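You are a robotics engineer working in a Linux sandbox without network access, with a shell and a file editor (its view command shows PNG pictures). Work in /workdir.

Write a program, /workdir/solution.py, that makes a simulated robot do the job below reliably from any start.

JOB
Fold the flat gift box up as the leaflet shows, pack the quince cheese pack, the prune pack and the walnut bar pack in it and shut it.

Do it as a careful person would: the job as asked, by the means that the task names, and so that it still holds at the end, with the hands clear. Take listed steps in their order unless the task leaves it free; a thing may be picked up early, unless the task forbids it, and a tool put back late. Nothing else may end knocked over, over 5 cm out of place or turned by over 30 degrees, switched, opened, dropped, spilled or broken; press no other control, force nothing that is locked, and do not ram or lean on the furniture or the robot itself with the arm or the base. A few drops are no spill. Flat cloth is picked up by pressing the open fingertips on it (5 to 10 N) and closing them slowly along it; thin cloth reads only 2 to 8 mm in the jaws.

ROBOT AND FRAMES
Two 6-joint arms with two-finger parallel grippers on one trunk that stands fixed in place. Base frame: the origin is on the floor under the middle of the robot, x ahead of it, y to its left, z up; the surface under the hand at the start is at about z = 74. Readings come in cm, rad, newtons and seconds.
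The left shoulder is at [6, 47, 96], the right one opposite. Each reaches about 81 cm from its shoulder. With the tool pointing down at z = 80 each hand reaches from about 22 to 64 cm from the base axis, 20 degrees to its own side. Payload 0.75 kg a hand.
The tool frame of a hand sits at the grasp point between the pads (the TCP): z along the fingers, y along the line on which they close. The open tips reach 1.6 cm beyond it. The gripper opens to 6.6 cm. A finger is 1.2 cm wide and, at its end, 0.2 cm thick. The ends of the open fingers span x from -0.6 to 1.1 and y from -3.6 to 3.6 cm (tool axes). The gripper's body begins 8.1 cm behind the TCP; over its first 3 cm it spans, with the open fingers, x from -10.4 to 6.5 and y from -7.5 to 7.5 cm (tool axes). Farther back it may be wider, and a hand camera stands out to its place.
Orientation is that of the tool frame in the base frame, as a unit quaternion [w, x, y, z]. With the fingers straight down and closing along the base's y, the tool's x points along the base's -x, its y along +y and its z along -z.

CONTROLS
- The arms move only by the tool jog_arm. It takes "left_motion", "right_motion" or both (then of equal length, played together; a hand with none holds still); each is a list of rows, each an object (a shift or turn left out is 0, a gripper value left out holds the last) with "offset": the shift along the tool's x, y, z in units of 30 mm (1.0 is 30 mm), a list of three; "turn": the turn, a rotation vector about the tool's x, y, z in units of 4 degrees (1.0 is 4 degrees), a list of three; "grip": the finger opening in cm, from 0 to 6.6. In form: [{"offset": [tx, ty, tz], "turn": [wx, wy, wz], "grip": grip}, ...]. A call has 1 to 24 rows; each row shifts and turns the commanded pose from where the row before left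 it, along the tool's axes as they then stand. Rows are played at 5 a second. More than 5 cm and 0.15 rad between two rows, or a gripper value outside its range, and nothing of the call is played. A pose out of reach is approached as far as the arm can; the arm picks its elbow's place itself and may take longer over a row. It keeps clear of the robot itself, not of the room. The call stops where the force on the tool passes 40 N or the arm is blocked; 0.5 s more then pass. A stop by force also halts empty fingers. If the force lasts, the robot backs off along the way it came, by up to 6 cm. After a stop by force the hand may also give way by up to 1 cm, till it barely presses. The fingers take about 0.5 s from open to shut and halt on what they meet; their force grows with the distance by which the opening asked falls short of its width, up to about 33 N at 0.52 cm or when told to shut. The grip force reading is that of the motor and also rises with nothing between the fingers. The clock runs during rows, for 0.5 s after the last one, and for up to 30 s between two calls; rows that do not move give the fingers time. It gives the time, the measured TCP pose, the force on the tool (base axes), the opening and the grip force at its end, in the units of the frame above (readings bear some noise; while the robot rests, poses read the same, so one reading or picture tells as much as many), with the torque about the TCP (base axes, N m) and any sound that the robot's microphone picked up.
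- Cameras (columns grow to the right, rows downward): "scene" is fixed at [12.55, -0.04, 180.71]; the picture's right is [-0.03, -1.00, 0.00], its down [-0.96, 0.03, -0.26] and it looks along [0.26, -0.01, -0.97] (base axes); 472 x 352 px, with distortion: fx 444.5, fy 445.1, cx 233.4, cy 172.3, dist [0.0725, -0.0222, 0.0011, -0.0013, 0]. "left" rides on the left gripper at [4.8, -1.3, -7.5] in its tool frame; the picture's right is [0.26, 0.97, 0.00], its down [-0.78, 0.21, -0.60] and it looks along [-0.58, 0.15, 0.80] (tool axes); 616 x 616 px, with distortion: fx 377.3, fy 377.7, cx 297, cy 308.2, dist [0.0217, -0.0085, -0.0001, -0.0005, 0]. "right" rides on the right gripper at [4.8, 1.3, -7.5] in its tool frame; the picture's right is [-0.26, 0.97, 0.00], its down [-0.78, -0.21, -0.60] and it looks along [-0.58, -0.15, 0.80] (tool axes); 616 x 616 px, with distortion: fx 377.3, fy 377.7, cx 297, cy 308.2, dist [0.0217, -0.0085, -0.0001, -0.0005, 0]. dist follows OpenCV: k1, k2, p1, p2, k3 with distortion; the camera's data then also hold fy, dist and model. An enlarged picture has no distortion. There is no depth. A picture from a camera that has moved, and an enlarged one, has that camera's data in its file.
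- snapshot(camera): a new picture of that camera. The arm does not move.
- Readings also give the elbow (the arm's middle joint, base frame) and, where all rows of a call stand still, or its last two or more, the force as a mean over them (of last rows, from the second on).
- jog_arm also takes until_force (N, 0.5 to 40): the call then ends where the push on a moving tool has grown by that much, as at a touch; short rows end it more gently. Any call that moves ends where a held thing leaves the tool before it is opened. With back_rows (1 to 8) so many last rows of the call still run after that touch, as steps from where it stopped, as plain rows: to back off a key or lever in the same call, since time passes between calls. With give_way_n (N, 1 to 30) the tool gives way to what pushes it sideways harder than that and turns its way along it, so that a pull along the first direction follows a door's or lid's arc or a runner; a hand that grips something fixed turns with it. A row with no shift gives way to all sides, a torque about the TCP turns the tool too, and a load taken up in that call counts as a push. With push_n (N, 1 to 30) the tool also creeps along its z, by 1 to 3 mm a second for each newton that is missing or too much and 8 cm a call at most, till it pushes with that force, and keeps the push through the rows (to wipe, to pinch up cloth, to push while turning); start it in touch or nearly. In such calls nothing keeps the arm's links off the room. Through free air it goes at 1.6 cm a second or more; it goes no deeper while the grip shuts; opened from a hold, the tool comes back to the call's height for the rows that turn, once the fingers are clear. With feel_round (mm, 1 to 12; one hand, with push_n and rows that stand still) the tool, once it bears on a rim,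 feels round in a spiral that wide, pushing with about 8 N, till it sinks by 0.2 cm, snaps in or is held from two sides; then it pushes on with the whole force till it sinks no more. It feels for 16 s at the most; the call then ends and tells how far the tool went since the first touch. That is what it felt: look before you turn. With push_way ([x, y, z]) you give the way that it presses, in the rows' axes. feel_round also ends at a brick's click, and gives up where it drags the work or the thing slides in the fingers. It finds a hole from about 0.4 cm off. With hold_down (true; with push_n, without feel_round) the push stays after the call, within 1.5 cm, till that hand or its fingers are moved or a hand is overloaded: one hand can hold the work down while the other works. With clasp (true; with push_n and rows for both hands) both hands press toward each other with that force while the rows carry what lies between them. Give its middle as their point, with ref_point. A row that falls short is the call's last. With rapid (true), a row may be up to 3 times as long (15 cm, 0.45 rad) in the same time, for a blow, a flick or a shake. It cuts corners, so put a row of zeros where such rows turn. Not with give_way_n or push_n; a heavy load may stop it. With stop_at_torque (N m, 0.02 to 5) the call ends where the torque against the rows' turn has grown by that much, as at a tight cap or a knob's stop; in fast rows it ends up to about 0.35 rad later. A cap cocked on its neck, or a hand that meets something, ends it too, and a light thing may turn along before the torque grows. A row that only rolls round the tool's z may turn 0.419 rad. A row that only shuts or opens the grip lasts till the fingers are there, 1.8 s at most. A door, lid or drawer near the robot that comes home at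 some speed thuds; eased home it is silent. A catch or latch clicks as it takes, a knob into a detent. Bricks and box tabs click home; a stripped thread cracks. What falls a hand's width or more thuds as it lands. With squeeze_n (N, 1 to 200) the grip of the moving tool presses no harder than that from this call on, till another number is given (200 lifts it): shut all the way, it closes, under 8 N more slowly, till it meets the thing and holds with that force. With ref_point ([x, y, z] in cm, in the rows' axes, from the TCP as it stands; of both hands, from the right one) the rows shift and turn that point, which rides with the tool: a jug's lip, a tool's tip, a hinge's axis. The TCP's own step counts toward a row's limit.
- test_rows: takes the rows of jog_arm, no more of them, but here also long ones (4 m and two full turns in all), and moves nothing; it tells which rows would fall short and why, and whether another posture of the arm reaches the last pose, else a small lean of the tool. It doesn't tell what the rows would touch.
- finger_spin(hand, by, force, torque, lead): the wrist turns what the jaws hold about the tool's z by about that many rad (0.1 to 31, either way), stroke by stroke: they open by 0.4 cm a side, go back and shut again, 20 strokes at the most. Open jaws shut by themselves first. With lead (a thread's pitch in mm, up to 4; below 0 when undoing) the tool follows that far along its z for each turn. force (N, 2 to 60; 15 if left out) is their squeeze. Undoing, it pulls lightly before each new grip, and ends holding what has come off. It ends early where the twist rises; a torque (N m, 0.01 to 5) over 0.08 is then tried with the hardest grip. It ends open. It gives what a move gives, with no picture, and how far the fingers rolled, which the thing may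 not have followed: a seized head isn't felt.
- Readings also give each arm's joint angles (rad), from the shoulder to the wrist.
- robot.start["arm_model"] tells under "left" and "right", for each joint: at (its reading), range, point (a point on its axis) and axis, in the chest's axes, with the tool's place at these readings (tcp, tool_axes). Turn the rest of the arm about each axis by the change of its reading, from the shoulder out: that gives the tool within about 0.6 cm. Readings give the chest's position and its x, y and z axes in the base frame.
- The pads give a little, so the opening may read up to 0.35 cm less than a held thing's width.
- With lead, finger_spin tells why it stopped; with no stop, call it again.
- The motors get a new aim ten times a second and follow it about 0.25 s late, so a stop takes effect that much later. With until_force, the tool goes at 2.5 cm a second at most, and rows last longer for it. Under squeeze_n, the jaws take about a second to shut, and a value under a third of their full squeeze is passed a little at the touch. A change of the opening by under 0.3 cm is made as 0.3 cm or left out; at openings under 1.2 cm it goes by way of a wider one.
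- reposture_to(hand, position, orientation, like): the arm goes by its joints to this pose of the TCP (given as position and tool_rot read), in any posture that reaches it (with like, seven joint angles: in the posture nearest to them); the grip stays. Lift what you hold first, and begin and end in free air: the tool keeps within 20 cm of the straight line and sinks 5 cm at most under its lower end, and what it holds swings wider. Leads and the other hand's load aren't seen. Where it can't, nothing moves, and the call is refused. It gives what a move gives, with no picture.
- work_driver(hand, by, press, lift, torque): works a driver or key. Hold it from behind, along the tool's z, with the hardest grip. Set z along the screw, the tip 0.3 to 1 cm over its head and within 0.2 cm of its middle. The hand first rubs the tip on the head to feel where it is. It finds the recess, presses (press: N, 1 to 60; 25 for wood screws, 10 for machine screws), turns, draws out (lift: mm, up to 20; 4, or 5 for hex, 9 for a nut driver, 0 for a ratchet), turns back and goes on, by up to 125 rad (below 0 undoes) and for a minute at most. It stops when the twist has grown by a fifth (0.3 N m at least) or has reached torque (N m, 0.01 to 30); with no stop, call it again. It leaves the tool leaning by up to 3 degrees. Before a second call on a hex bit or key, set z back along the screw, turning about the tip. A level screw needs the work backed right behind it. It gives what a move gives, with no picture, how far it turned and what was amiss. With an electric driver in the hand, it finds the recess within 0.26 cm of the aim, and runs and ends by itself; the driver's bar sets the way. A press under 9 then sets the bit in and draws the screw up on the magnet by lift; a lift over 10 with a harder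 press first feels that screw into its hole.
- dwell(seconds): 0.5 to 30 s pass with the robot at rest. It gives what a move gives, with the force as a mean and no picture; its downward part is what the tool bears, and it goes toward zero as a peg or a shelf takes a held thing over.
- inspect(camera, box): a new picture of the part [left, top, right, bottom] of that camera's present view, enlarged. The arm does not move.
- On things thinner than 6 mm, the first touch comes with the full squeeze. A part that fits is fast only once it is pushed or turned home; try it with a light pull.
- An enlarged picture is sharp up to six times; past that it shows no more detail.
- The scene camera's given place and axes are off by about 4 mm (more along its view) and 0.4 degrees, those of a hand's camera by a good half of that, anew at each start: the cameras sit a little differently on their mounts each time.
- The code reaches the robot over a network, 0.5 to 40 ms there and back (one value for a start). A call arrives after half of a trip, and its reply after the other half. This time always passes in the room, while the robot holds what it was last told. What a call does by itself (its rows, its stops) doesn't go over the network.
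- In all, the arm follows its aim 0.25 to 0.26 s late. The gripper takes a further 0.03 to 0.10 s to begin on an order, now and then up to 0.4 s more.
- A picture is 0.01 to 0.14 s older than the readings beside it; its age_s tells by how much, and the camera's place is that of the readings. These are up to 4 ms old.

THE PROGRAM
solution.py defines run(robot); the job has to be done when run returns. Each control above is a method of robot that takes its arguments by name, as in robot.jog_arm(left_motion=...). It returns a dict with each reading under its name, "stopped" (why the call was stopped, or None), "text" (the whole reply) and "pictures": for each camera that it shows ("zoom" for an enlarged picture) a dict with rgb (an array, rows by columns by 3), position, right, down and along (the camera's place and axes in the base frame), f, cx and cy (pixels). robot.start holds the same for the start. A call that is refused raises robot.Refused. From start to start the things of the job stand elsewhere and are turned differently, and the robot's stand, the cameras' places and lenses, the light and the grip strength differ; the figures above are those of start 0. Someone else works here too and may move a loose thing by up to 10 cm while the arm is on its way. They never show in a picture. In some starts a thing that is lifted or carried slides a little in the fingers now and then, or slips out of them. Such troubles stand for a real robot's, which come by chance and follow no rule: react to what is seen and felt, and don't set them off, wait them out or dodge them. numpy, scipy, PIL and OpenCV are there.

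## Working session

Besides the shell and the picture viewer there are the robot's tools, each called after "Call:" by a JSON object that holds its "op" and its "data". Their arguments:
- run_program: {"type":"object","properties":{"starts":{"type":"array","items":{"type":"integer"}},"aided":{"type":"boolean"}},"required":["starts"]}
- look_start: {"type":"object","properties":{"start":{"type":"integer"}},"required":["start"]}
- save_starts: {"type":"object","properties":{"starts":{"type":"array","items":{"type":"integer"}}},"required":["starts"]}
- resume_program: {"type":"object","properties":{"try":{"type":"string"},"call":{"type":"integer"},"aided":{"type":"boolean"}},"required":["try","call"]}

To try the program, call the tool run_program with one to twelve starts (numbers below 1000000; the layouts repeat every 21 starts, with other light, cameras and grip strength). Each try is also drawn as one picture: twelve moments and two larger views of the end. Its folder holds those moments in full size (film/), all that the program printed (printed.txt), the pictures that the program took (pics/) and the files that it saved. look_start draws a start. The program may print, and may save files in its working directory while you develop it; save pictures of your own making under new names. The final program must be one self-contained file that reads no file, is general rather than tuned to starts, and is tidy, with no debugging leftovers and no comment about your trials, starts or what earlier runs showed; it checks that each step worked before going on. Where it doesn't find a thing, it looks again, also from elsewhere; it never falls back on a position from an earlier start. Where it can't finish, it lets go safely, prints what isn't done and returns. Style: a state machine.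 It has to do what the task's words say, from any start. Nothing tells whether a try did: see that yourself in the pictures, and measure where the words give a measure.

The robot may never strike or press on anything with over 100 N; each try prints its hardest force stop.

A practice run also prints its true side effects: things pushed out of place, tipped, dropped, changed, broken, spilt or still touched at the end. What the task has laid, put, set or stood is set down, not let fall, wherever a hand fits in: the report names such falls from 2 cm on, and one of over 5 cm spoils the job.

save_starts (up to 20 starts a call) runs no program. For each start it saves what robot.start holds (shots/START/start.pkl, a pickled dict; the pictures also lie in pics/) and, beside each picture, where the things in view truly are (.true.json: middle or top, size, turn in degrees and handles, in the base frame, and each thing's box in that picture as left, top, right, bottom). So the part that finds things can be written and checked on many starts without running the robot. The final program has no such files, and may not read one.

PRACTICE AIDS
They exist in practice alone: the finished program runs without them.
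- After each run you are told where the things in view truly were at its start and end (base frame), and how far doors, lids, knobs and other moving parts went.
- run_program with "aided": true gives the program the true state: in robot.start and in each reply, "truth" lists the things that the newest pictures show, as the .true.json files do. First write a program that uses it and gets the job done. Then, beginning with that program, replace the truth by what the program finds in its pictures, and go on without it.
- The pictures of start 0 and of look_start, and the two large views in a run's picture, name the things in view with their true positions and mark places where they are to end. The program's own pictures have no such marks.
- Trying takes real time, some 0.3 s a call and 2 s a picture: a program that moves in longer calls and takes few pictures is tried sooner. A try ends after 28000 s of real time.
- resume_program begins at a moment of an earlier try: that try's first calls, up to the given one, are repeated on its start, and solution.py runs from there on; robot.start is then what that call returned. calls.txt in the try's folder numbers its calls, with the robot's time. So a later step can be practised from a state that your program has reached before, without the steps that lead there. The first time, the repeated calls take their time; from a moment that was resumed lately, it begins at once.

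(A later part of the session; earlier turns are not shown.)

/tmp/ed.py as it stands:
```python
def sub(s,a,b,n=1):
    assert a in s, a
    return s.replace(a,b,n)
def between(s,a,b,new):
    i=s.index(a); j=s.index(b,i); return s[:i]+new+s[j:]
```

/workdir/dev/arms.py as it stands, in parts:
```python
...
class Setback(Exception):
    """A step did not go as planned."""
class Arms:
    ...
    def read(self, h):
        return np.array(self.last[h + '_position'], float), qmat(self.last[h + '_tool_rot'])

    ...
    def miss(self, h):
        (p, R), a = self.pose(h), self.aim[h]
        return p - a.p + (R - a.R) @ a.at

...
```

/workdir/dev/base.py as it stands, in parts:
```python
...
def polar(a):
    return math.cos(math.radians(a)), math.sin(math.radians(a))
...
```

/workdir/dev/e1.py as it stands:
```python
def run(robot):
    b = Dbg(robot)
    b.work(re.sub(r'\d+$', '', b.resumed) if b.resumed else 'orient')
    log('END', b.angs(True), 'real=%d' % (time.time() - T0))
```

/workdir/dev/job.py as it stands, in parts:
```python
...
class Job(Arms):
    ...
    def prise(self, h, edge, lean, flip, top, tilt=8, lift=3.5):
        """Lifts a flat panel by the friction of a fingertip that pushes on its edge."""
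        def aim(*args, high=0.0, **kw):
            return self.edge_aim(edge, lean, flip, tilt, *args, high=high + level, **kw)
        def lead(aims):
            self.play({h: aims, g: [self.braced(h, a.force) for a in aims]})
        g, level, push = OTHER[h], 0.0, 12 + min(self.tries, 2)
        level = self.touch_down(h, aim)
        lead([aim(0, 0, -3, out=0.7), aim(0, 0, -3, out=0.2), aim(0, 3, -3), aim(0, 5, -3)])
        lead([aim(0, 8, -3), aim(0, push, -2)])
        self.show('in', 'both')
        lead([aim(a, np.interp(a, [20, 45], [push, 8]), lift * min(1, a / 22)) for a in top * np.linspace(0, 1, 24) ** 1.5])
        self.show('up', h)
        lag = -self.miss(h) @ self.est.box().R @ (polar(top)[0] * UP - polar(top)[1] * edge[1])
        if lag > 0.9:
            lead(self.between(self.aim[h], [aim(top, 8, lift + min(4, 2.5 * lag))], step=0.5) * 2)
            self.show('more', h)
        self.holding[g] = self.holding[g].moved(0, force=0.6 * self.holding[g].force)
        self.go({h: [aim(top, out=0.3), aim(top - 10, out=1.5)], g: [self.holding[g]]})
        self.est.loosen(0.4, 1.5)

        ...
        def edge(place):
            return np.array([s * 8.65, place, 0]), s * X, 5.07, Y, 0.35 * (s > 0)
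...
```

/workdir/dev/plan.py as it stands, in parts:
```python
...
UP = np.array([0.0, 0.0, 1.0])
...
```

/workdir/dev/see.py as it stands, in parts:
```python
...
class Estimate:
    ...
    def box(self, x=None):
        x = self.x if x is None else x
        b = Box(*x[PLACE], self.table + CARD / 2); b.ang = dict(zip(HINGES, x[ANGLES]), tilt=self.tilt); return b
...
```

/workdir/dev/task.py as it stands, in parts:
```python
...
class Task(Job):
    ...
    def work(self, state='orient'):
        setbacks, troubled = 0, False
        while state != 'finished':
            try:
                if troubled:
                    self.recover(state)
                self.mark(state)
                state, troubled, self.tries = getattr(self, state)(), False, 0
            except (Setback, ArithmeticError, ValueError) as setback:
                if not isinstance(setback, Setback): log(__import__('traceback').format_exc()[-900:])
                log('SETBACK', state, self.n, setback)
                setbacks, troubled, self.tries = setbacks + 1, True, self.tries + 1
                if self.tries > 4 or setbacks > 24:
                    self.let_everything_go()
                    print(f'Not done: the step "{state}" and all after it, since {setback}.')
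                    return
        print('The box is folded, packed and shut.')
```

```bash
cd /workdir/dev; python3 - <<'E'
exec(open('/tmp/ed.py').read())
s=open('job.py').read()
s=sub(s,"""        lag = -self.miss(h) @ self.est.box().R @ (polar(top)[0] * UP - polar(top)[1] * edge[1])
        if lag > 0.9:""","""        miss = self.miss(h) @ self.est.box().R
        if miss @ edge[1] < -1.5:
            raise Setback('the fingertip has slipped off the edge')
        lag = -miss @ (polar(top)[0] * UP - polar(top)[1] * edge[1])
        if lag > 0.9:""")
open('job.py','w').write(s)
s=open('task.py').read()
s=sub(s,"self.tries > 4 or","self.tries > 5 or")
open('task.py','w').write(s)
E
./mk e1.py
```

```text
(no output)
```

Call:
{"op": "run_program", "data": {"starts": [21,23,24,27,30,33,34,35,36,37,38,40], "aided": true}}

```text
start 21: the program ran to its end; ended at 1229 s after 573 calls; force stops 0; side effects: none; picture: runs/055_start21/film.png
truly, at the start (base frame, cm): flat gift box middle [38.2, 10.6, 74.1], turned 9.0 degrees; quince cheese pack middle [41.9, -20.7, 75.1], turned -172.0 degrees; flat gift box inside top [38.2, 10.8, 74.3], turned 9.0 degrees; prune pack middle [57.0, -29.3, 75.1], turned -85.0 degrees; walnut bar pack middle [33.6, -25.4, 75.0], turned -78.0 degrees; flat gift box front wall middle [40.1, -1.0, 74.1], turned to -0.0 degrees (shut 90.0, open 0.0); flat gift box left side middle [27.2, 8.9, 74.1], turned to 0.0 degrees (shut 90.0, open 0.0); flat gift box left front ear middle [29.0, -2.8, 74.1], turned to -0.0 degrees (shut 90.0, open 0.0); flat gift box wall top middle [40.5, -3.8, 74.1], turned to -0.0 degrees (shut 90.0, open 0.0); flat gift box inner wall middle [41.0, -6.6, 74.1], turned to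 0.0 degrees (shut 90.0, open 0.0); flat gift box right side middle [49.3, 12.4, 74.1], turned to 0.0 degrees (shut 90.0, open 0.0); flat gift box right front ear middle [51.1, 0.7, 74.1], turned to -0.0 degrees (shut 90.0, open 0.0); flat gift box back wall middle [36.4, 22.2, 74.1], turned to -0.0 degrees (shut 90.0, open 0.0); flat gift box left back ear middle [25.4, 20.4, 74.1], turned to 0.0 degrees (shut 90.0, open 0.0); flat gift box right back ear middle [47.5, 23.9, 74.1], turned to 0.0 degrees (shut 90.0, open 0.0); flat gift box lid middle [34.7, 33.2, 74.1], turned to 0.0 degrees (shut 90.0, open 0.0)
truly, at the end (base frame, cm): flat gift box inside top [37.0, -6.8, 74.3], turned 5.0 degrees; flat gift box wall top middle [37.8, -15.8, 79.3], turned to 86.2 degrees (shut 90.0, open 0.0); flat gift box front wall middle [37.8, -16.1, 76.7], turned to 89.4 degrees (shut 90.0, open 0.0); flat gift box inner wall middle [37.7, -15.4, 76.8], turned to 93.0 degrees (shut 90.0, open 0.0); flat gift box lid flap middle [37.7, -15.0, 76.5], turned to 86.3 degrees (shut 90.0, open 0.0)
truly, parts that move: flat gift box front wall turns from 90 (shut) to 0 (open) degrees: -0 at the start, -0.8 to 90.5 on the way, 89.4 at the end; flat gift box left side turns from 90 (shut) to 0 (open) degrees: 0 at the start, 0 to 144.7 on the way, 89.6 at the end; flat gift box left front ear turns from 90 (shut) to 0 (open) degrees: -0 at the start, -19 to 151 on the way, 89.6 at the end; flat gift box wall top turns from 90 (shut) to 0 (open) degrees: -0 at the start, -0.9 to 97.1 on the way, 86.2 at the end; flat gift box inner wall turns from 90 (shut) to 0 (open) degrees: 0 at the start, -6.1 to 109.8 on the way, 93 at the end; flat gift box right side turns from 90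 (shut) to 0 (open) degrees: 0 at the start, 0 to 146.9 on the way, 89.6 at the end; flat gift box right front ear turns from 90 (shut) to 0 (open) degrees: -0 at the start, -28 to 149.5 on the way, 89.6 at the end; flat gift box back wall turns from 90 (shut) to 0 (open) degrees: -0 at the start, -2.1 to 90.6 on the way, 88.5 at the end
The box is folded, packed and shut.

start 23: the program ran to its end; ended at 1283 s after 608 calls; force stops 1, the hardest at 40 N; side effects: none; picture: runs/055_start23/film.png
truly, at the start (base frame, cm): flat gift box middle [32.3, 3.9, 74.1], turned 11.0 degrees; quince cheese pack middle [26.3, -44.6, 75.1], turned 72.0 degrees; flat gift box inside top [32.3, 4.0, 74.3], turned 11.0 degrees; prune pack middle [30.3, -29.4, 75.1], turned -116.0 degrees; walnut bar pack middle [43.8, -42.8, 75.0], turned -3.0 degrees; flat gift box left side middle [21.3, 1.8, 74.1], turned to 0.0 degrees (shut 90.0, open 0.0); flat gift box front wall middle [34.5, -7.7, 74.1], turned to -0.0 degrees (shut 90.0, open 0.0); flat gift box left front ear middle [23.5, -9.7, 74.1], turned to -0.0 degrees (shut 90.0, open 0.0); flat gift box wall top middle [35.0, -10.5, 74.1], turned to -0.0 degrees (shut 90.0, open 0.0); flat gift box inner wall middle [35.5, -13.3, 74.1], turned to 0.0 degrees (shut 90.0, open 0.0); flat gift box right side middle [43.4, 5.9, 74.1], turned to 0.0 degrees (shut 90.0, open 0.0); flat gift box back wall middle [30.2, 15.4, 74.1], turned to -0.0 degrees (shut 90.0, open 0.0); flat gift box right front ear middle [45.5, -5.7, 74.1], turned to -0.0 degrees (shut 90.0, open 0.0); flat gift box left back ear middle [19.2, 13.3, 74.1], turned to 0.0 degrees (shut 90.0, open 0.0); flat gift box right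 back ear middle [41.2, 17.4, 74.1], turned to 0.0 degrees (shut 90.0, open 0.0); box leaflet middle [61.8, 4.0, 87.3], turned -100.0 degrees
truly, at the end (base frame, cm): flat gift box middle [37.5, -4.9, 74.1], turned -6.0 degrees; flat gift box wall top middle [36.6, -13.7, 79.3], turned to 88.5 degrees (shut 90.0, open 0.0); flat gift box front wall middle [36.6, -14.0, 76.7], turned to 89.4 degrees (shut 90.0, open 0.0); flat gift box inner wall middle [36.6, -13.3, 76.8], turned to 90.7 degrees (shut 90.0, open 0.0); flat gift box lid flap middle [36.7, -12.9, 76.9], turned to 86.7 degrees (shut 90.0, open 0.0); flat gift box lid middle [37.6, -4.2, 79.1], turned to 93.1 degrees (shut 90.0, open 0.0); flat gift box left side middle [28.9, -4.0, 76.7], turned to 89.4 degrees (shut 90.0, open 0.0); flat gift box left lid wing middle [29.3, -3.6, 77.1], turned to 88.5 degrees (shut 90.0, open 0.0); flat gift box back wall middle [38.5, 4.3, 76.7], turned to 87.8 degrees (shut 90.0, open 0.0)
truly, parts that move: flat gift box left side turns from 90 (shut) to 0 (open) degrees: 0 at the start, 0 to 145.5 on the way, 89.4 at the end; flat gift box front wall turns from 90 (shut) to 0 (open) degrees: -0 at the start, -1.2 to 90.5 on the way, 89.4 at the end; flat gift box left front ear turns from 90 (shut) to 0 (open) degrees: -0 at the start, -25.7 to 151.7 on the way, 89.6 at the end; flat gift box wall top turns from 90 (shut) to 0 (open) degrees: -0 at the start, -0.2 to 97 on the way, 88.5 at the end; flat gift box inner wall turns from 90 (shut) to 0 (open) degrees: 0 at the start, -8 to 109.7 on the way, 90.7 at the end; flat gift box right side turns from 90 (shut) to 0 (open) degrees: 0 at the start, 0 to 145.1 on the way, 89.4 at the end; flat gift box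 back wall turns from 90 (shut) to 0 (open) degrees: -0 at the start, -3.4 to 90.6 on the way, 87.8 at the end; flat gift box right front ear turns from 90 (shut) to 0 (open) degrees: -0 at the start, -24.5 to 150.4 on the way, 89.6 at the end
The box is folded, packed and shut.

start 24: the program ran to its end; ended at 1259 s after 612 calls; force stops 1, the hardest at 40 N; side effects: none; picture: runs/055_start24/film.png
truly, at the start (base frame, cm): flat gift box middle [39.6, 4.9, 74.1], turned -27.0 degrees; quince cheese pack middle [40.3, -20.4, 75.1], turned -167.0 degrees; flat gift box inside top [39.7, 5.1, 74.3], turned -27.0 degrees; prune pack middle [28.4, -23.5, 75.1], turned -88.0 degrees; walnut bar pack middle [48.8, -29.6, 75.0], turned -5.0 degrees; flat gift box left side middle [29.6, 10.0, 74.1], turned to 0.0 degrees (shut 90.0, open 0.0); flat gift box front wall middle [34.3, -5.5, 74.1], turned to -0.0 degrees (shut 90.0, open 0.0); flat gift box left front ear middle [24.3, -0.5, 74.1], turned to -0.0 degrees (shut 90.0, open 0.0); flat gift box wall top middle [33.0, -8.1, 74.1], turned to -0.0 degrees (shut 90.0, open 0.0); flat gift box right front ear middle [44.3, -10.6, 74.1], turned to -0.0 degrees (shut 90.0, open 0.0); flat gift box inner wall middle [31.7, -10.7, 74.1], turned to 0.0 degrees (shut 90.0, open 0.0); flat gift box back wall middle [44.9, 15.4, 74.1], turned to -0.0 degrees (shut 90.0, open 0.0); flat gift box right side middle [49.6, -0.2, 74.1], turned to 0.0 degrees (shut 90.0, open 0.0); flat gift box left back ear middle [34.9, 20.4, 74.1], turned to 0.0 degrees (shut 90.0, open 0.0); flat gift box right back ear middle [54.8, 10.3, 74.1], turned to 0.0 degrees (shut 90.0, open 0.0); flat gift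 box lid middle [49.9, 25.4, 74.1], turned to 0.0 degrees (shut 90.0, open 0.0)
truly, at the end (base frame, cm): flat gift box wall top middle [37.3, -14.7, 79.3], turned to 89.8 degrees (shut 90.0, open 0.0); flat gift box front wall middle [37.3, -15.1, 76.7], turned to 89.4 degrees (shut 90.0, open 0.0); flat gift box inner wall middle [37.2, -14.4, 76.7], turned to 89.4 degrees (shut 90.0, open 0.0); flat gift box lid flap middle [37.2, -14.0, 76.5], turned to 86.4 degrees (shut 90.0, open 0.0); flat gift box left side middle [27.8, -6.7, 76.7], turned to 89.6 degrees (shut 90.0, open 0.0); flat gift box left lid wing middle [28.2, -6.3, 76.9], turned to 89.6 degrees (shut 90.0, open 0.0); flat gift box lid middle [36.4, -5.3, 78.9], turned to 93.5 degrees (shut 90.0, open 0.0)
truly, parts that move: flat gift box left side turns from 90 (shut) to 0 (open) degrees: 0 at the start, 0 to 149.4 on the way, 89.6 at the end; flat gift box front wall turns from 90 (shut) to 0 (open) degrees: -0 at the start, -1.1 to 90.5 on the way, 89.4 at the end; flat gift box left front ear turns from 90 (shut) to 0 (open) degrees: -0 at the start, -39.2 to 151.2 on the way, 89.6 at the end; flat gift box wall top turns from 90 (shut) to 0 (open) degrees: -0 at the start, -0.3 to 98.2 on the way, 89.8 at the end; flat gift box right front ear turns from 90 (shut) to 0 (open) degrees: -0 at the start, -22.8 to 150.4 on the way, 89.6 at the end; flat gift box inner wall turns from 90 (shut) to 0 (open) degrees: 0 at the start, -8.7 to 108.6 on the way, 89.4 at the end; flat gift box back wall turns from 90 (shut) to 0 (open) degrees: -0 at the start, -2.2 to 90.6 on the way, 88.7 at the end; flat gift box right side turns from 90 (shut) to 0 (open) degrees: 0 at the start, 0 to 144.5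 on the way, 89.6 at the end
The box is folded, packed and shut.

start 27: the program ran to its end; ended at 1177 s after 575 calls; force stops 0; side effects: none; picture: runs/055_start27/film.png
truly, at the start (base frame, cm): flat gift box middle [40.5, 8.1, 74.1], turned -19.0 degrees; quince cheese pack middle [38.3, -21.9, 75.1], turned 1.0 degrees; flat gift box inside top [40.5, 8.3, 74.3], turned -19.0 degrees; prune pack middle [40.8, -35.4, 75.1], turned 69.0 degrees; walnut bar pack middle [52.0, -18.3, 75.0], turned -28.0 degrees; flat gift box left side middle [29.9, 11.8, 74.1], turned to 0.0 degrees (shut 90.0, open 0.0); flat gift box front wall middle [36.6, -3.0, 74.1], turned to -0.0 degrees (shut 90.0, open 0.0); flat gift box left front ear middle [26.1, 0.7, 74.1], turned to -0.0 degrees (shut 90.0, open 0.0); flat gift box wall top middle [35.7, -5.7, 74.1], turned to -0.0 degrees (shut 90.0, open 0.0); flat gift box back wall middle [44.3, 19.2, 74.1], turned to -0.0 degrees (shut 90.0, open 0.0); flat gift box left back ear middle [33.7, 22.8, 74.1], turned to 0.0 degrees (shut 90.0, open 0.0); flat gift box inner wall middle [34.8, -8.4, 74.1], turned to 0.0 degrees (shut 90.0, open 0.0); flat gift box right side middle [51.1, 4.4, 74.1], turned to 0.0 degrees (shut 90.0, open 0.0); flat gift box right front ear middle [47.2, -6.7, 74.1], turned to -0.0 degrees (shut 90.0, open 0.0); flat gift box right back ear middle [54.9, 15.5, 74.1], turned to 0.0 degrees (shut 90.0, open 0.0); flat gift box lid middle [48.0, 29.8, 74.1], turned to 0.0 degrees (shut 90.0, open 0.0)
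truly, at the end (base frame, cm): flat gift box middle [35.7, -6.1, 74.1], turned 3.0 degrees; flat gift box wall top middle [36.2, -14.9, 79.3], turned to 83.5 degrees (shut 90.0, open 0.0); flat gift box front wall middle [36.2, -15.2, 76.7], turned to 89.5 degrees (shut 90.0, open 0.0); flat gift box inner wall middle [36.2, -14.5, 76.8], turned to 95.6 degrees (shut 90.0, open 0.0); flat gift box lid flap middle [36.2, -14.1, 77.0], turned to 87.8 degrees (shut 90.0, open 0.0); flat gift box left lid wing middle [27.5, -6.2, 77.2], turned to 91.2 degrees (shut 90.0, open 0.0); flat gift box left side middle [27.0, -6.6, 76.7], turned to 90.1 degrees (shut 90.0, open 0.0); flat gift box lid middle [35.6, -5.4, 79.2], turned to 92.1 degrees (shut 90.0, open 0.0)
truly, parts that move: flat gift box left side turns from 90 (shut) to 0 (open) degrees: 0 at the start, 0 to 154.7 on the way, 90.1 at the end; flat gift box front wall turns from 90 (shut) to 0 (open) degrees: -0 at the start, -0.9 to 90.5 on the way, 89.5 at the end; flat gift box left front ear turns from 90 (shut) to 0 (open) degrees: -0 at the start, -58.5 to 150.3 on the way, 89.6 at the end; flat gift box wall top turns from 90 (shut) to 0 (open) degrees: -0 at the start, -3.3 to 97.1 on the way, 83.5 at the end; flat gift box back wall turns from 90 (shut) to 0 (open) degrees: -0 at the start, -2.2 to 90.6 on the way, 88.4 at the end; flat gift box left back ear turns from 90 (shut) to 0 (open) degrees: 0 at the start, -58.5 to 157.1 on the way, 92.5 at the end; flat gift box inner wall turns from 90 (shut) to 0 (open) degrees: 0 at the start, -6.3 to 111.1 on the way, 95.6 at the end; flat gift box right side turns from 90 (shut) to 0 (open) degrees: 0 at the start, 0 to 146.1 on the way, 89.3 at the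 end
The box is folded, packed and shut.

start 30: the program ran to its end; ended at 1279 s after 614 calls; force stops 1, the hardest at 40 N; side effects: none; picture: runs/055_start30/film.png
truly, at the start (base frame, cm): flat gift box middle [46.2, 8.3, 74.1], turned -14.0 degrees; quince cheese pack middle [35.4, -18.5, 75.1], turned -65.0 degrees; flat gift box inside top [46.2, 8.5, 74.3], turned -14.0 degrees; prune pack middle [41.1, -34.3, 75.1], turned -165.0 degrees; walnut bar pack middle [49.0, -23.1, 75.0], turned 125.0 degrees; flat gift box inner wall middle [41.9, -8.6, 74.1], turned to 0.0 degrees (shut 90.0, open 0.0); flat gift box left front ear middle [32.4, -0.3, 74.1], turned to -0.0 degrees (shut 90.0, open 0.0); flat gift box left side middle [35.3, 11.1, 74.1], turned to 0.0 degrees (shut 90.0, open 0.0); flat gift box wall top middle [42.6, -5.9, 74.1], turned to -0.0 degrees (shut 90.0, open 0.0); flat gift box front wall middle [43.3, -3.1, 74.1], turned to -0.0 degrees (shut 90.0, open 0.0); flat gift box right front ear middle [54.1, -5.9, 74.1], turned to -0.0 degrees (shut 90.0, open 0.0); flat gift box left back ear middle [38.2, 22.4, 74.1], turned to 0.0 degrees (shut 90.0, open 0.0); flat gift box back wall middle [49.1, 19.7, 74.1], turned to -0.0 degrees (shut 90.0, open 0.0); flat gift box right side middle [57.1, 5.5, 74.1], turned to 0.0 degrees (shut 90.0, open 0.0); flat gift box left lid wing middle [42.1, 33.4, 74.1], turned to 0.0 degrees (shut 90.0, open 0.0)
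truly, at the end (base frame, cm): flat gift box middle [36.3, -5.9, 74.1], turned 5.0 degrees; flat gift box inside top [36.3, -5.7, 74.3], turned 5.0 degrees; flat gift box wall top middle [37.1, -14.7, 79.3], turned to 87.1 degrees (shut 90.0, open 0.0); flat gift box front wall middle [37.1, -15.0, 76.7], turned to 89.4 degrees (shut 90.0, open 0.0); flat gift box inner wall middle [37.0, -14.3, 76.8], turned to 92.1 degrees (shut 90.0, open 0.0); flat gift box lid flap middle [37.0, -13.9, 76.8], turned to 86.8 degrees (shut 90.0, open 0.0)
truly, parts that move: flat gift box inner wall turns from 90 (shut) to 0 (open) degrees: 0 at the start, -8.7 to 110.2 on the way, 92.1 at the end; flat gift box left front ear turns from 90 (shut) to 0 (open) degrees: -0 at the start, -57.3 to 150.5 on the way, 89.6 at the end; flat gift box left side turns from 90 (shut) to 0 (open) degrees: 0 at the start, 0 to 154.3 on the way, 89.7 at the end; flat gift box wall top turns from 90 (shut) to 0 (open) degrees: -0 at the start, -0.5 to 97.1 on the way, 87.1 at the end; flat gift box front wall turns from 90 (shut) to 0 (open) degrees: -0 at the start, -0.9 to 90.4 on the way, 89.4 at the end; flat gift box right front ear turns from 90 (shut) to 0 (open) degrees: -0 at the start, -26.5 to 149.3 on the way, 89.6 at the end; flat gift box left back ear turns from 90 (shut) to 0 (open) degrees: 0 at the start, -57.2 to 157.1 on the way, 89.5 at the end; flat gift box back wall turns from 90 (shut) to 0 (open) degrees: -0 at the start, -2.2 to 90.6 on the way, 88.1 at the end
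The box is folded, packed and shut.

start 33: the program ran to its end; ended at 1307 s after 614 calls; force stops 1, the hardest at 40 N; side effects: none; picture: runs/055_start33/film.png
truly, at the start (base frame, cm): flat gift box middle [44.8, 9.1, 74.1], turned 17.0 degrees; quince cheese pack middle [26.4, -35.2, 75.1], turned -54.0 degrees; flat gift box inside top [44.7, 9.2, 74.3], turned 17.0 degrees; prune pack middle [46.2, -30.2, 75.1], turned -14.0 degrees; walnut bar pack middle [25.2, -8.9, 75.0], turned -92.0 degrees; flat gift box left side middle [34.0, 5.8, 74.1], turned to 0.0 degrees (shut 90.0, open 0.0); flat gift box left back ear middle [30.6, 16.9, 74.1], turned to 0.0 degrees (shut 90.0, open 0.0); flat gift box left front ear middle [37.5, -5.5, 74.1], turned to -0.0 degrees (shut 90.0, open 0.0); flat gift box back wall middle [41.3, 20.3, 74.1], turned to -0.0 degrees (shut 90.0, open 0.0); flat gift box front wall middle [48.2, -2.2, 74.1], turned to -0.0 degrees (shut 90.0, open 0.0); flat gift box wall top middle [49.1, -4.9, 74.1], turned to -0.0 degrees (shut 90.0, open 0.0); flat gift box inner wall middle [49.9, -7.6, 74.1], turned to 0.0 degrees (shut 90.0, open 0.0); flat gift box right side middle [55.5, 12.4, 74.1], turned to 0.0 degrees (shut 90.0, open 0.0); flat gift box left lid wing middle [28.2, 28.3, 74.1], turned to 0.0 degrees (shut 90.0, open 0.0); flat gift box right back ear middle [52.0, 23.5, 74.1], turned to 0.0 degrees (shut 90.0, open 0.0); flat gift box lid middle [38.0, 31.0, 74.1], turned to 0.0 degrees (shut 90.0, open 0.0)
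truly, at the end (base frame, cm): flat gift box middle [36.4, -7.1, 74.1], turned 1.0 degrees; flat gift box wall top middle [36.5, -15.9, 79.3], turned to 88.0 degrees (shut 90.0, open 0.0); flat gift box front wall middle [36.5, -16.3, 76.7], turned to 89.4 degrees (shut 90.0, open 0.0); flat gift box inner wall middle [36.5, -15.6, 76.8], turned to 91.2 degrees (shut 90.0, open 0.0); flat gift box lid flap middle [36.5, -15.1, 76.8], turned to 86.7 degrees (shut 90.0, open 0.0)
truly, parts that move: flat gift box left side turns from 90 (shut) to 0 (open) degrees: 0 at the start, 0 to 146.7 on the way, 89.4 at the end; flat gift box left back ear turns from 90 (shut) to 0 (open) degrees: 0 at the start, -27.9 to 156.9 on the way, 90.1 at the end; flat gift box left front ear turns from 90 (shut) to 0 (open) degrees: -0 at the start, -27.9 to 150.9 on the way, 89.6 at the end; flat gift box back wall turns from 90 (shut) to 0 (open) degrees: -0 at the start, -2.2 to 90.6 on the way, 87.9 at the end; flat gift box front wall turns from 90 (shut) to 0 (open) degrees: -0 at the start, -2.9 to 90.5 on the way, 89.4 at the end; flat gift box wall top turns from 90 (shut) to 0 (open) degrees: -0 at the start, -1.6 to 97.2 on the way, 88 at the end; flat gift box inner wall turns from 90 (shut) to 0 (open) degrees: 0 at the start, -7.7 to 106.8 on the way, 91.2 at the end; flat gift box right side turns from 90 (shut) to 0 (open) degrees: 0 at the start, 0 to 145.7 on the way, 89.4 at the end
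The box is folded, packed and shut.

start 34: the program ran to its end; ended at 1187 s after 554 calls; force stops 0; side effects: none; picture: runs/055_start34/film.png
truly, at the start (base frame, cm): flat gift box middle [34.7, 21.3, 74.1], turned -9.0 degrees; quince cheese pack middle [26.4, -19.4, 75.1], turned 146.0 degrees; flat gift box inside top [34.7, 21.4, 74.3], turned -9.0 degrees; prune pack middle [37.3, -14.6, 75.1], turned -95.0 degrees; walnut bar pack middle [54.0, -13.6, 75.0], turned 131.0 degrees; flat gift box front wall middle [32.8, 9.7, 74.1], turned to -0.0 degrees (shut 90.0, open 0.0); flat gift box wall top middle [32.3, 6.8, 74.1], turned to -0.0 degrees (shut 90.0, open 0.0); flat gift box inner wall middle [31.9, 4.0, 74.1], turned to 0.0 degrees (shut 90.0, open 0.0); flat gift box left front ear middle [21.7, 11.5, 74.1], turned to -0.0 degrees (shut 90.0, open 0.0); flat gift box right front ear middle [43.9, 7.9, 74.1], turned to -0.0 degrees (shut 90.0, open 0.0); flat gift box left side middle [23.6, 23.1, 74.1], turned to 0.0 degrees (shut 90.0, open 0.0); flat gift box right side middle [45.7, 19.5, 74.1], turned to 0.0 degrees (shut 90.0, open 0.0); flat gift box back wall middle [36.5, 32.9, 74.1], turned to -0.0 degrees (shut 90.0, open 0.0); flat gift box left back ear middle [25.5, 34.6, 74.1], turned to 0.0 degrees (shut 90.0, open 0.0); flat gift box right back ear middle [47.6, 31.0, 74.1], turned to 0.0 degrees (shut 90.0, open 0.0); flat gift box lid middle [38.3, 43.9, 74.1], turned to 0.0 degrees (shut 90.0, open 0.0)
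truly, at the end (base frame, cm): flat gift box wall top middle [36.3, -15.2, 79.3], turned to 84.8 degrees (shut 90.0, open 0.0); flat gift box front wall middle [36.4, -15.5, 76.7], turned to 89.5 degrees (shut 90.0, open 0.0); flat gift box inner wall middle [36.3, -14.8, 76.8], turned to 94.3 degrees (shut 90.0, open 0.0); flat gift box lid flap middle [36.3, -14.4, 76.9], turned to 87.7 degrees (shut 90.0, open 0.0)
truly, parts that move: flat gift box front wall turns from 90 (shut) to 0 (open) degrees: -0 at the start, -2.1 to 90.5 on the way, 89.5 at the end; flat gift box wall top turns from 90 (shut) to 0 (open) degrees: -0 at the start, -1.2 to 87.8 on the way, 84.8 at the end; flat gift box inner wall turns from 90 (shut) to 0 (open) degrees: 0 at the start, -7.4 to 106 on the way, 94.3 at the end; flat gift box left front ear turns from 90 (shut) to 0 (open) degrees: -0 at the start, -27.9 to 150.7 on the way, 89.6 at the end; flat gift box right front ear turns from 90 (shut) to 0 (open) degrees: -0 at the start, -30.4 to 150.5 on the way, 89.6 at the end; flat gift box left side turns from 90 (shut) to 0 (open) degrees: 0 at the start, 0 to 146.7 on the way, 89.4 at the end; flat gift box right side turns from 90 (shut) to 0 (open) degrees: 0 at the start, 0 to 147.4 on the way, 89.4 at the end; flat gift box back wall turns from 90 (shut) to 0 (open) degrees: -0 at the start, -2.2 to 90.5 on the way, 88.6 at the end
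The box is folded, packed and shut.

start 35: the program ran to its end; ended at 1182 s after 559 calls; force stops 0; side effects: none; picture: runs/055_start35/film.png
truly, at the start (base frame, cm): flat gift box middle [39.3, 8.3, 74.1], turned 17.0 degrees; quince cheese pack middle [27.4, -14.0, 75.1], turned -124.0 degrees; flat gift box inside top [39.2, 8.5, 74.3], turned 17.0 degrees; prune pack middle [29.5, -43.2, 75.1], turned 66.0 degrees; walnut bar pack middle [36.3, -29.9, 75.0], turned 30.0 degrees; flat gift box left side middle [28.5, 5.1, 74.1], turned to 0.0 degrees (shut 90.0, open 0.0); flat gift box front wall middle [42.6, -2.9, 74.1], turned to -0.0 degrees (shut 90.0, open 0.0); flat gift box left front ear middle [31.9, -6.2, 74.1], turned to -0.0 degrees (shut 90.0, open 0.0); flat gift box wall top middle [43.5, -5.7, 74.1], turned to -0.0 degrees (shut 90.0, open 0.0); flat gift box inner wall middle [44.3, -8.4, 74.1], turned to 0.0 degrees (shut 90.0, open 0.0); flat gift box back wall middle [35.9, 19.5, 74.1], turned to -0.0 degrees (shut 90.0, open 0.0); flat gift box left back ear middle [25.2, 16.3, 74.1], turned to 0.0 degrees (shut 90.0, open 0.0); flat gift box right side middle [50.0, 11.5, 74.1], turned to 0.0 degrees (shut 90.0, open 0.0); flat gift box right front ear middle [53.4, 0.3, 74.1], turned to -0.0 degrees (shut 90.0, open 0.0); flat gift box right back ear middle [46.6, 22.7, 74.1], turned to 0.0 degrees (shut 90.0, open 0.0); flat gift box lid middle [32.7, 30.3, 74.1], turned to 0.0 degrees (shut 90.0, open 0.0)
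truly, at the end (base frame, cm): flat gift box middle [35.9, -6.1, 74.1], turned 5.0 degrees; flat gift box wall top middle [36.6, -15.0, 79.3], turned to 87.7 degrees (shut 90.0, open 0.0); flat gift box front wall middle [36.6, -15.3, 76.7], turned to 89.4 degrees (shut 90.0, open 0.0); flat gift box inner wall middle [36.6, -14.6, 76.8], turned to 91.4 degrees (shut 90.0, open 0.0); flat gift box lid flap middle [36.6, -14.2, 76.9], turned to 87.8 degrees (shut 90.0, open 0.0)
truly, parts that move: flat gift box left side turns from 90 (shut) to 0 (open) degrees: 0 at the start, 0 to 145.5 on the way, 89.3 at the end; flat gift box front wall turns from 90 (shut) to 0 (open) degrees: -0 at the start, -0.9 to 90.5 on the way, 89.4 at the end; flat gift box left front ear turns from 90 (shut) to 0 (open) degrees: -0 at the start, -25.8 to 150.5 on the way, 89.6 at the end; flat gift box wall top turns from 90 (shut) to 0 (open) degrees: -0 at the start, -0 to 96.6 on the way, 87.7 at the end; flat gift box inner wall turns from 90 (shut) to 0 (open) degrees: 0 at the start, -7.9 to 108.9 on the way, 91.4 at the end; flat gift box back wall turns from 90 (shut) to 0 (open) degrees: -0 at the start, -2.1 to 90.5 on the way, 88.6 at the end; flat gift box left back ear turns from 90 (shut) to 0 (open) degrees: 0 at the start, -25.8 to 156.2 on the way, 91.9 at the end; flat gift box right side turns from 90 (shut) to 0 (open) degrees: 0 at the start, 0 to 145.5 on the way, 89.4 at the end
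The box is folded, packed and shut.

start 36: the program ran to its end; ended at 1177 s after 560 calls; force stops 1, the hardest at 40 N; side effects: none; picture: runs/055_start36/film.png
truly, at the start (base frame, cm): flat gift box middle [43.8, 8.0, 74.1], turned 11.0 degrees; quince cheese pack middle [25.9, -15.4, 75.1], turned -45.0 degrees; flat gift box inside top [43.7, 8.2, 74.3], turned 11.0 degrees; prune pack middle [28.5, -35.7, 75.1], turned 92.0 degrees; walnut bar pack middle [56.9, -24.0, 75.0], turned 30.0 degrees; flat gift box left side middle [32.8, 6.0, 74.1], turned to 0.0 degrees (shut 90.0, open 0.0); flat gift box left back ear middle [30.6, 17.4, 74.1], turned to 0.0 degrees (shut 90.0, open 0.0); flat gift box back wall middle [41.6, 19.6, 74.1], turned to -0.0 degrees (shut 90.0, open 0.0); flat gift box left front ear middle [35.0, -5.6, 74.1], turned to -0.0 degrees (shut 90.0, open 0.0); flat gift box front wall middle [46.0, -3.5, 74.1], turned to -0.0 degrees (shut 90.0, open 0.0); flat gift box wall top middle [46.5, -6.3, 74.1], turned to -0.0 degrees (shut 90.0, open 0.0); flat gift box inner wall middle [47.0, -9.1, 74.1], turned to 0.0 degrees (shut 90.0, open 0.0); flat gift box right side middle [54.8, 10.1, 74.1], turned to 0.0 degrees (shut 90.0, open 0.0); flat gift box left lid wing middle [29.4, 29.0, 74.1], turned to 0.0 degrees (shut 90.0, open 0.0); flat gift box right back ear middle [52.6, 21.6, 74.1], turned to 0.0 degrees (shut 90.0, open 0.0); flat gift box lid middle [39.5, 30.6, 74.1], turned to 0.0 degrees (shut 90.0, open 0.0)
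truly, at the end (base frame, cm): flat gift box wall top middle [37.6, -15.4, 79.3], turned to 89.7 degrees (shut 90.0, open 0.0); flat gift box front wall middle [37.6, -15.7, 76.7], turned to 89.4 degrees (shut 90.0, open 0.0); flat gift box inner wall middle [37.6, -15.0, 76.7], turned to 89.5 degrees (shut 90.0, open 0.0); flat gift box lid flap middle [37.6, -14.6, 76.7], turned to 86.4 degrees (shut 90.0, open 0.0); flat gift box left side middle [28.6, -6.9, 76.7], turned to 89.5 degrees (shut 90.0, open 0.0); flat gift box left lid wing middle [29.0, -6.5, 77.0], turned to 90.1 degrees (shut 90.0, open 0.0); flat gift box lid middle [37.2, -5.9, 79.0], turned to 93.5 degrees (shut 90.0, open 0.0)
truly, parts that move: flat gift box left side turns from 90 (shut) to 0 (open) degrees: 0 at the start, 0 to 144.9 on the way, 89.5 at the end; flat gift box left back ear turns from 90 (shut) to 0 (open) degrees: 0 at the start, -24.2 to 156 on the way, 90.4 at the end; flat gift box back wall turns from 90 (shut) to 0 (open) degrees: -0 at the start, -2.9 to 90.5 on the way, 88.1 at the end; flat gift box left front ear turns from 90 (shut) to 0 (open) degrees: -0 at the start, -24.2 to 151.2 on the way, 89.6 at the end; flat gift box front wall turns from 90 (shut) to 0 (open) degrees: -0 at the start, -1.3 to 90.5 on the way, 89.4 at the end; flat gift box wall top turns from 90 (shut) to 0 (open) degrees: -0 at the start, -1.9 to 98 on the way, 89.7 at the end; flat gift box inner wall turns from 90 (shut) to 0 (open) degrees: 0 at the start, -6.8 to 110.6 on the way, 89.5 at the end; flat gift box right side turns from 90 (shut) to 0 (open) degrees: 0 at the start, 0 to 145.2 on the way, 89.5 at the end
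The box is folded, packed and shut.

start 37: the program ran to its end; ended at 1193 s after 586 calls; force stops 0; side effects: none; picture: runs/055_start37/film.png
truly, at the start (base frame, cm): flat gift box middle [50.8, 21.3, 74.1], turned -9.0 degrees; quince cheese pack middle [40.8, -30.9, 75.1], turned -174.0 degrees; flat gift box inside top [50.8, 21.5, 74.3], turned -9.0 degrees; prune pack middle [41.0, -13.5, 75.1], turned 131.0 degrees; walnut bar pack middle [57.1, -10.8, 75.0], turned 104.0 degrees; flat gift box left front ear middle [37.9, 11.5, 74.1], turned to -0.0 degrees (shut 90.0, open 0.0); flat gift box left side middle [39.7, 23.1, 74.1], turned to 0.0 degrees (shut 90.0, open 0.0); flat gift box inner wall middle [48.0, 4.1, 74.1], turned to 0.0 degrees (shut 90.0, open 0.0); flat gift box front wall middle [48.9, 9.7, 74.1], turned to -0.0 degrees (shut 90.0, open 0.0); flat gift box wall top middle [48.5, 6.9, 74.1], turned to -0.0 degrees (shut 90.0, open 0.0); flat gift box left back ear middle [41.5, 34.6, 74.1], turned to 0.0 degrees (shut 90.0, open 0.0); flat gift box back wall middle [52.6, 32.9, 74.1], turned to -0.0 degrees (shut 90.0, open 0.0); flat gift box right front ear middle [60.0, 8.0, 74.1], turned to -0.0 degrees (shut 90.0, open 0.0); flat gift box right side middle [61.9, 19.6, 74.1], turned to 0.0 degrees (shut 90.0, open 0.0); flat gift box left lid wing middle [44.3, 45.9, 74.1], turned to 0.0 degrees (shut 90.0, open 0.0)
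truly, at the end (base frame, cm): flat gift box middle [37.6, -6.3, 74.1], turned 0.0 degrees; flat gift box wall top middle [37.6, -15.1, 79.3], turned to 88.6 degrees (shut 90.0, open 0.0); flat gift box front wall middle [37.6, -15.5, 76.7], turned to 89.4 degrees (shut 90.0, open 0.0); flat gift box inner wall middle [37.6, -14.8, 76.8], turned to 90.6 degrees (shut 90.0, open 0.0); flat gift box lid flap middle [37.6, -14.3, 77.1], turned to 87.4 degrees (shut 90.0, open 0.0); flat gift box left back ear middle [31.7, 2.5, 76.7], turned to 89.9 degrees (shut 90.0, open 0.0); flat gift box back wall middle [37.5, 3.0, 76.7], turned to 87.9 degrees (shut 90.0, open 0.0); flat gift box lid middle [37.6, -5.6, 79.2], turned to 92.3 degrees (shut 90.0, open 0.0); flat gift box left lid wing middle [29.4, -6.0, 77.2], turned to 90.8 degrees (shut 90.0, open 0.0); flat gift box left side middle [28.9, -6.3, 76.7], turned to 89.3 degrees (shut 90.0, open 0.0)
truly, parts that move: flat gift box left front ear turns from 90 (shut) to 0 (open) degrees: -0 at the start, -27.9 to 150.9 on the way, 89.6 at the end; flat gift box left side turns from 90 (shut) to 0 (open) degrees: 0 at the start, 0 to 146.7 on the way, 89.3 at the end; flat gift box inner wall turns from 90 (shut) to 0 (open) degrees: 0 at the start, -9.4 to 102.6 on the way, 90.6 at the end; flat gift box front wall turns from 90 (shut) to 0 (open) degrees: -0 at the start, -1.4 to 90.5 on the way, 89.4 at the end; flat gift box wall top turns from 90 (shut) to 0 (open) degrees: -0 at the start, -1.4 to 97.5 on the way, 88.6 at the end; flat gift box left back ear turns from 90 (shut) to 0 (open) degrees: 0 at the start, -27.9 to 157.4 on the way, 89.9 at the end; flat gift box back wall turns from 90 (shut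) to 0 (open) degrees: -0 at the start, -2.6 to 90.6 on the way, 87.9 at the end; flat gift box right front ear turns from 90 (shut) to 0 (open) degrees: -0 at the start, -27.9 to 151.1 on the way, 89.6 at the end
The box is folded, packed and shut.

start 38: the program ran to its end; ended at 1220 s after 566 calls; force stops 0; side effects: none; picture: runs/055_start38/film.png
truly, at the start (base frame, cm): flat gift box middle [37.3, 17.4, 74.1], turned -12.0 degrees; quince cheese pack middle [50.9, -29.9, 75.1], turned 108.0 degrees; flat gift box inside top [37.3, 17.6, 74.3], turned -12.0 degrees; prune pack middle [44.9, -6.6, 75.1], turned -62.0 degrees; walnut bar pack middle [33.0, -20.3, 75.0], turned 159.0 degrees; flat gift box right side middle [48.2, 15.1, 74.1], turned to 0.0 degrees (shut 90.0, open 0.0); flat gift box back wall middle [39.7, 28.9, 74.1], turned to -0.0 degrees (shut 90.0, open 0.0); flat gift box left side middle [26.3, 19.7, 74.1], turned to 0.0 degrees (shut 90.0, open 0.0); flat gift box front wall middle [34.8, 6.0, 74.1], turned to -0.0 degrees (shut 90.0, open 0.0); flat gift box wall top middle [34.2, 3.1, 74.1], turned to -0.0 degrees (shut 90.0, open 0.0); flat gift box inner wall middle [33.7, 0.3, 74.1], turned to 0.0 degrees (shut 90.0, open 0.0); flat gift box right back ear middle [50.6, 26.6, 74.1], turned to 0.0 degrees (shut 90.0, open 0.0); flat gift box right front ear middle [45.8, 3.6, 74.1], turned to -0.0 degrees (shut 90.0, open 0.0); flat gift box left back ear middle [28.7, 31.2, 74.1], turned to 0.0 degrees (shut 90.0, open 0.0); flat gift box left front ear middle [23.9, 8.2, 74.1], turned to -0.0 degrees (shut 90.0, open 0.0); flat gift box lid middle [42.0, 39.9, 74.1], turned to 0.0 degrees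 (shut 90.0, open 0.0)
truly, at the end (base frame, cm): flat gift box middle [37.2, -4.7, 74.1], turned 1.0 degrees; flat gift box wall top middle [37.3, -13.6, 79.3], turned to 85.3 degrees (shut 90.0, open 0.0); flat gift box front wall middle [37.3, -13.9, 76.7], turned to 89.5 degrees (shut 90.0, open 0.0); flat gift box inner wall middle [37.3, -13.2, 76.8], turned to 93.8 degrees (shut 90.0, open 0.0); flat gift box lid flap middle [37.3, -12.7, 76.9], turned to 86.9 degrees (shut 90.0, open 0.0)
truly, parts that move: flat gift box right side turns from 90 (shut) to 0 (open) degrees: 0 at the start, 0 to 147.3 on the way, 89.4 at the end; flat gift box back wall turns from 90 (shut) to 0 (open) degrees: -0 at the start, -2.1 to 90.5 on the way, 88 at the end; flat gift box left side turns from 90 (shut) to 0 (open) degrees: 0 at the start, 0 to 147.1 on the way, 89.4 at the end; flat gift box front wall turns from 90 (shut) to 0 (open) degrees: -0 at the start, -0.9 to 90.4 on the way, 89.5 at the end; flat gift box wall top turns from 90 (shut) to 0 (open) degrees: -0 at the start, -0.3 to 92.5 on the way, 85.3 at the end; flat gift box inner wall turns from 90 (shut) to 0 (open) degrees: 0 at the start, -8.5 to 109.9 on the way, 93.8 at the end; flat gift box right back ear turns from 90 (shut) to 0 (open) degrees: 0 at the start, -29.9 to 157.7 on the way, 90.1 at the end; flat gift box right front ear turns from 90 (shut) to 0 (open) degrees: -0 at the start, -30 to 149.7 on the way, 89.6 at the end
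The box is folded, packed and shut.

start 40: the program ran to its end; ended at 1220 s after 586 calls; force stops 0; side effects: none; picture: runs/055_start40/film.png
truly, at the start (base frame, cm): flat gift box middle [33.7, 0.7, 74.1], turned -8.0 degrees; quince cheese pack middle [36.8, -26.0, 75.1], turned 161.0 degrees; flat gift box inside top [33.7, 0.9, 74.3], turned -8.0 degrees; prune pack middle [25.8, -24.1, 75.1], turned 44.0 degrees; walnut bar pack middle [55.1, -28.4, 75.0], turned -42.0 degrees; flat gift box inner wall middle [31.3, -16.6, 74.1], turned to 0.0 degrees (shut 90.0, open 0.0); flat gift box wall top middle [31.7, -13.8, 74.1], turned to -0.0 degrees (shut 90.0, open 0.0); flat gift box left side middle [22.6, 2.2, 74.1], turned to 0.0 degrees (shut 90.0, open 0.0); flat gift box back wall middle [35.3, 12.3, 74.1], turned to -0.0 degrees (shut 90.0, open 0.0); flat gift box front wall middle [32.1, -10.9, 74.1], turned to -0.0 degrees (shut 90.0, open 0.0); flat gift box left back ear middle [24.1, 13.8, 74.1], turned to 0.0 degrees (shut 90.0, open 0.0); flat gift box right front ear middle [43.2, -12.4, 74.1], turned to -0.0 degrees (shut 90.0, open 0.0); flat gift box left front ear middle [21.0, -9.4, 74.1], turned to -0.0 degrees (shut 90.0, open 0.0); flat gift box right side middle [44.8, -0.8, 74.1], turned to 0.0 degrees (shut 90.0, open 0.0); flat gift box right back ear middle [46.3, 10.8, 74.1], turned to 0.0 degrees (shut 90.0, open 0.0); flat gift box lid middle [36.8, 23.4, 74.1], turned to 0.0 degrees (shut 90.0, open 0.0)
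truly, at the end (base frame, cm): flat gift box inside top [36.8, -6.7, 74.3], turned 4.0 degrees; flat gift box wall top middle [37.5, -15.7, 79.3], turned to 89.3 degrees (shut 90.0, open 0.0); flat gift box front wall middle [37.5, -16.0, 76.7], turned to 89.4 degrees (shut 90.0, open 0.0); flat gift box inner wall middle [37.5, -15.3, 76.7], turned to 89.9 degrees (shut 90.0, open 0.0); flat gift box lid flap middle [37.4, -14.9, 76.5], turned to 85.3 degrees (shut 90.0, open 0.0); flat gift box left side middle [28.2, -7.5, 76.7], turned to 89.6 degrees (shut 90.0, open 0.0); flat gift box lid middle [36.8, -6.2, 78.9], turned to 94.5 degrees (shut 90.0, open 0.0); flat gift box left lid wing middle [28.8, -7.0, 76.9], turned to 95.5 degrees (shut 90.0, open 0.0)
truly, parts that move: flat gift box inner wall turns from 90 (shut) to 0 (open) degrees: 0 at the start, -8 to 110.2 on the way, 89.9 at the end; flat gift box wall top turns from 90 (shut) to 0 (open) degrees: -0 at the start, -0.1 to 97.1 on the way, 89.3 at the end; flat gift box left side turns from 90 (shut) to 0 (open) degrees: 0 at the start, 0 to 151.9 on the way, 89.6 at the end; flat gift box back wall turns from 90 (shut) to 0 (open) degrees: -0 at the start, -2 to 90.5 on the way, 87.7 at the end; flat gift box front wall turns from 90 (shut) to 0 (open) degrees: -0 at the start, -0.1 to 90.5 on the way, 89.4 at the end; flat gift box left back ear turns from 90 (shut) to 0 (open) degrees: 0 at the start, -48.3 to 154.6 on the way, 89.5 at the end; flat gift box right front ear turns from 90 (shut) to 0 (open) degrees: -0 at the start, -29.2 to 148.9 on the way, 89.6 at the end; flat gift box left front ear turns from 90 (shut) to 0 (open) degrees: -0 at the start, -48.3 to 150.6 on the way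, 89.6 at the end
The box is folded, packed and shut.
```

```bash
cd /workdir/dev; ./s 055
```

```text
055_start21 orient0 calibrate4 clear22 sides54 > 
  !! sides 86 the fingertip has slipped off the edge
     > ears150 > front_up246 > front_top271 > front_roll286 > click back_up309 wings_in328 > flap_in375 wings_upright392 (back 0/11) > 
  !! wings_upright 433 the box is not where it was
     (far_wing 42/66) lid_up466 pack491 shut_lid544 
  END back?=88 front=89 inner=93 near_be?=91 near_fe=90 near_wing?=92 near?=90 lid?=94 flap=86 far_be?=91 far_fe?=90 far_wing?=94 far?=90 top=86 real=2187
055_start23 orient0 calibrate4 clear20 sides26 
  !! sides 37 stopped in row 2 (right hand): the force on the tool passed its limit at 40 N (the readings are from after the st
     
  !! sides 57 the fingertip has slipped off the edge
     
  !! sides 77 the fingertip has slipped off the edge
     (far 52/15) > 
  !! sides 115 the fingertip has slipped off the edge
     > (near 25/46) ears197 > > front_up300 > front_top325 > front_roll342 > click back_up366 wings_in386 > flap_in432 wings_upright449 (back 0/10) lid_up489 pack515 shut_lid575 
  END back=88 front=89 inner=91 near_be=90 near_fe=90 near_wing=88 near=89 lid=93 flap=87 far_be?=90 far_fe?=90 far_wing?=90 far?=89 top=88 real=2375
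055_start24 orient0 calibrate4 clear23 sides57 
  !! sides 70 stopped in row 4 (right hand): the force on the tool passed its limit at 40 N (the readings are from after the st
     > 
  !! sides 109 the fingertip has slipped off the edge
     > 
  !! sides 171 the fingertip has slipped off the edge
     > ears196 > > front_up300 > front_top325 > front_roll342 > click back_up365 wings_in384 > flap_in430 wings_upright447 > lid_up497 pack523 shut_lid578 
  END back?=89 front=89 inner=89 near_be?=91 near_fe=90 near_wing=90 near=90 lid=94 flap=86 far_be?=91 far_fe?=90 far_wing?=93 far?=90 top=90 real=2171
055_start27 orient0 calibrate4 clear23 sides55 (near_fe -12/-31) (near_be -12/-31) > 
  !! sides 108 the fingertip has slipped off the edge
     > ears140 > > front_up249 > front_top275 > front_roll293 > click back_up320 wings_in339 > flap_in386 wings_upright403 > lid_up455 pack481 shut_lid541 
  END back?=88 front=90 inner=96 near_be?=92 near_fe?=90 near_wing=91 near=90 lid=92 flap=88 far_be?=93 far_fe?=90 far_wing?=95 far?=89 top=84 real=2106
055_start30 orient0 calibrate4 clear22 sides62 
  !! sides 76 the fingertip has slipped off the edge
     (near_fe -12/-30) (near_be -12/-30) > 
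  !! sides 141 stopped in row 2 (right hand): the force on the tool passed its limit at 40 N (the readings are from after the s
     > ears176 > > front_up290 > front_top315 > front_roll331 > click back_up356 wings_in375 > flap_in421 wings_upright438 (back -0/11) (near_wing 101/91) > lid_up494 pack520 shut_lid580 
  END back?=88 front=89 inner=92 near_be?=90 near_fe=90 near_wing?=90 near?=90 lid?=93 flap=87 far_be?=90 far_fe?=90 far_wing?=91 far?=89 top=87 real=2181
055_start33 orient0 calibrate4 clear23 sides43 > 
  !! sides 74 the fingertip has slipped off the edge
     > 
  !! sides 136 stopped in row 2 (right hand): the force on the tool passed its limit at 40 N (the readings are from after the s
     > ears168 > > > front_up287 > front_top312 > front_roll328 > click back_up352 wings_in371 flap_in407 wings_upright424 > (back 0/11) lid_up479 pack505 shut_lid580 
  END back?=88 front=89 inner=91 near_be?=90 near_fe=90 near_wing?=91 near?=89 lid?=93 flap=87 far_be?=90 far_fe?=90 far_wing?=96 far?=89 top=88 real=2229
055_start34 orient0 calibrate4 clear22 sides69 > > ears139 > front_up232 > front_top256 > front_roll274 > click back_up297 wings_in316 > flap_in362 wings_upright379 (back -0/10) > lid_up433 pack459 shut_lid520 
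  END back?=89 front=90 inner=94 near_be?=92 near_fe=90 near_wing?=90 near?=89 lid?=92 flap=88 far_be?=92 far_fe?=90 far_wing?=94 far?=89 top=85 real=2006
055_start35 orient0 calibrate4 clear23 sides43 > 
  !! sides 75 the fingertip has slipped off the edge
     > ears136 > front_up229 > (top -1/15) (inner 20/2) front_top254 > front_roll272 > click back_up295 wings_in314 > flap_in360 wings_upright377 (back -0/10) > lid_up432 pack460 shut_lid522 
  END back?=89 front=89 inner=91 near_be?=92 near_fe=90 near_wing?=90 near?=89 lid?=92 flap=88 far_be?=93 far_fe?=90 far_wing?=94 far?=89 top=88 real=2043
055_start36 orient0 calibrate4 clear21 sides53 > > 
  !! sides 122 stopped in row 2 (right hand): the force on the tool passed its limit at 40 N (the readings are from after the s
     > ears153 > > front_up255 > front_top280 > (top 46/56) front_roll298 > click back_up323 wings_in342 flap_in376 wings_upright393 > (back -0/12) lid_up442 pack468 shut_lid526 
  END back?=88 front=89 inner=90 near_be?=90 near_fe=90 near_wing=90 near=90 lid=94 flap=86 far_be?=90 far_fe?=90 far_wing?=93 far?=90 top=90 real=2029
055_start37 orient0 calibrate4 clear23 
  !! clear 51 the walnut pack is not between the fingers
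     sides80 > > ears168 > > front_up272 > front_top297 > front_roll315 > click back_up338 wings_in358 flap_in394 wings_upright411 > (back -1/11) lid_up461 pack489 shut_lid551 
  END back=88 front=89 inner=91 near_be=90 near_fe=90 near_wing=91 near=89 lid=92 flap=87 far_be?=92 far_fe?=90 far_wing?=93 far?=89 top=89 real=2094
055_start38 orient0 calibrate4 clear22 
  !! clear 48 stopped in row 7 (right hand): the held thing left the tool; the commanded pose is now the measured one
     sides73 > 
  !! sides 130 the fingertip has slipped off the edge
     > ears163 > front_up256 > (top -0/11) (inner 23/1) front_top280 > front_roll297 > click back_up321 wings_in340 flap_in374 wings_upright391 > (back -0/15) lid_up445 pack471 shut_lid532 
  END back?=88 front=90 inner=94 near_be=90 near_fe=90 near_wing?=91 near?=89 lid?=93 flap=87 far_be?=90 far_fe?=90 far_wing?=93 far?=89 top=85 real=2201
055_start40 orient0 calibrate4 clear20 sides57 > > 
  !! sides 126 the fingertip has slipped off the edge
     > ears159 > > > front_up281 > front_top306 > front_roll322 > click back_up344 wings_in364 > flap_in410 wings_upright427 > lid_up471 pack497 shut_lid555 
  END back?=88 front=89 inner=90 near_be?=90 near_fe=90 near_wing=96 near=90 lid=94 flap=85 far_be?=90 far_fe?=90 far_wing?=89 far?=90 top=89 real=2214
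```

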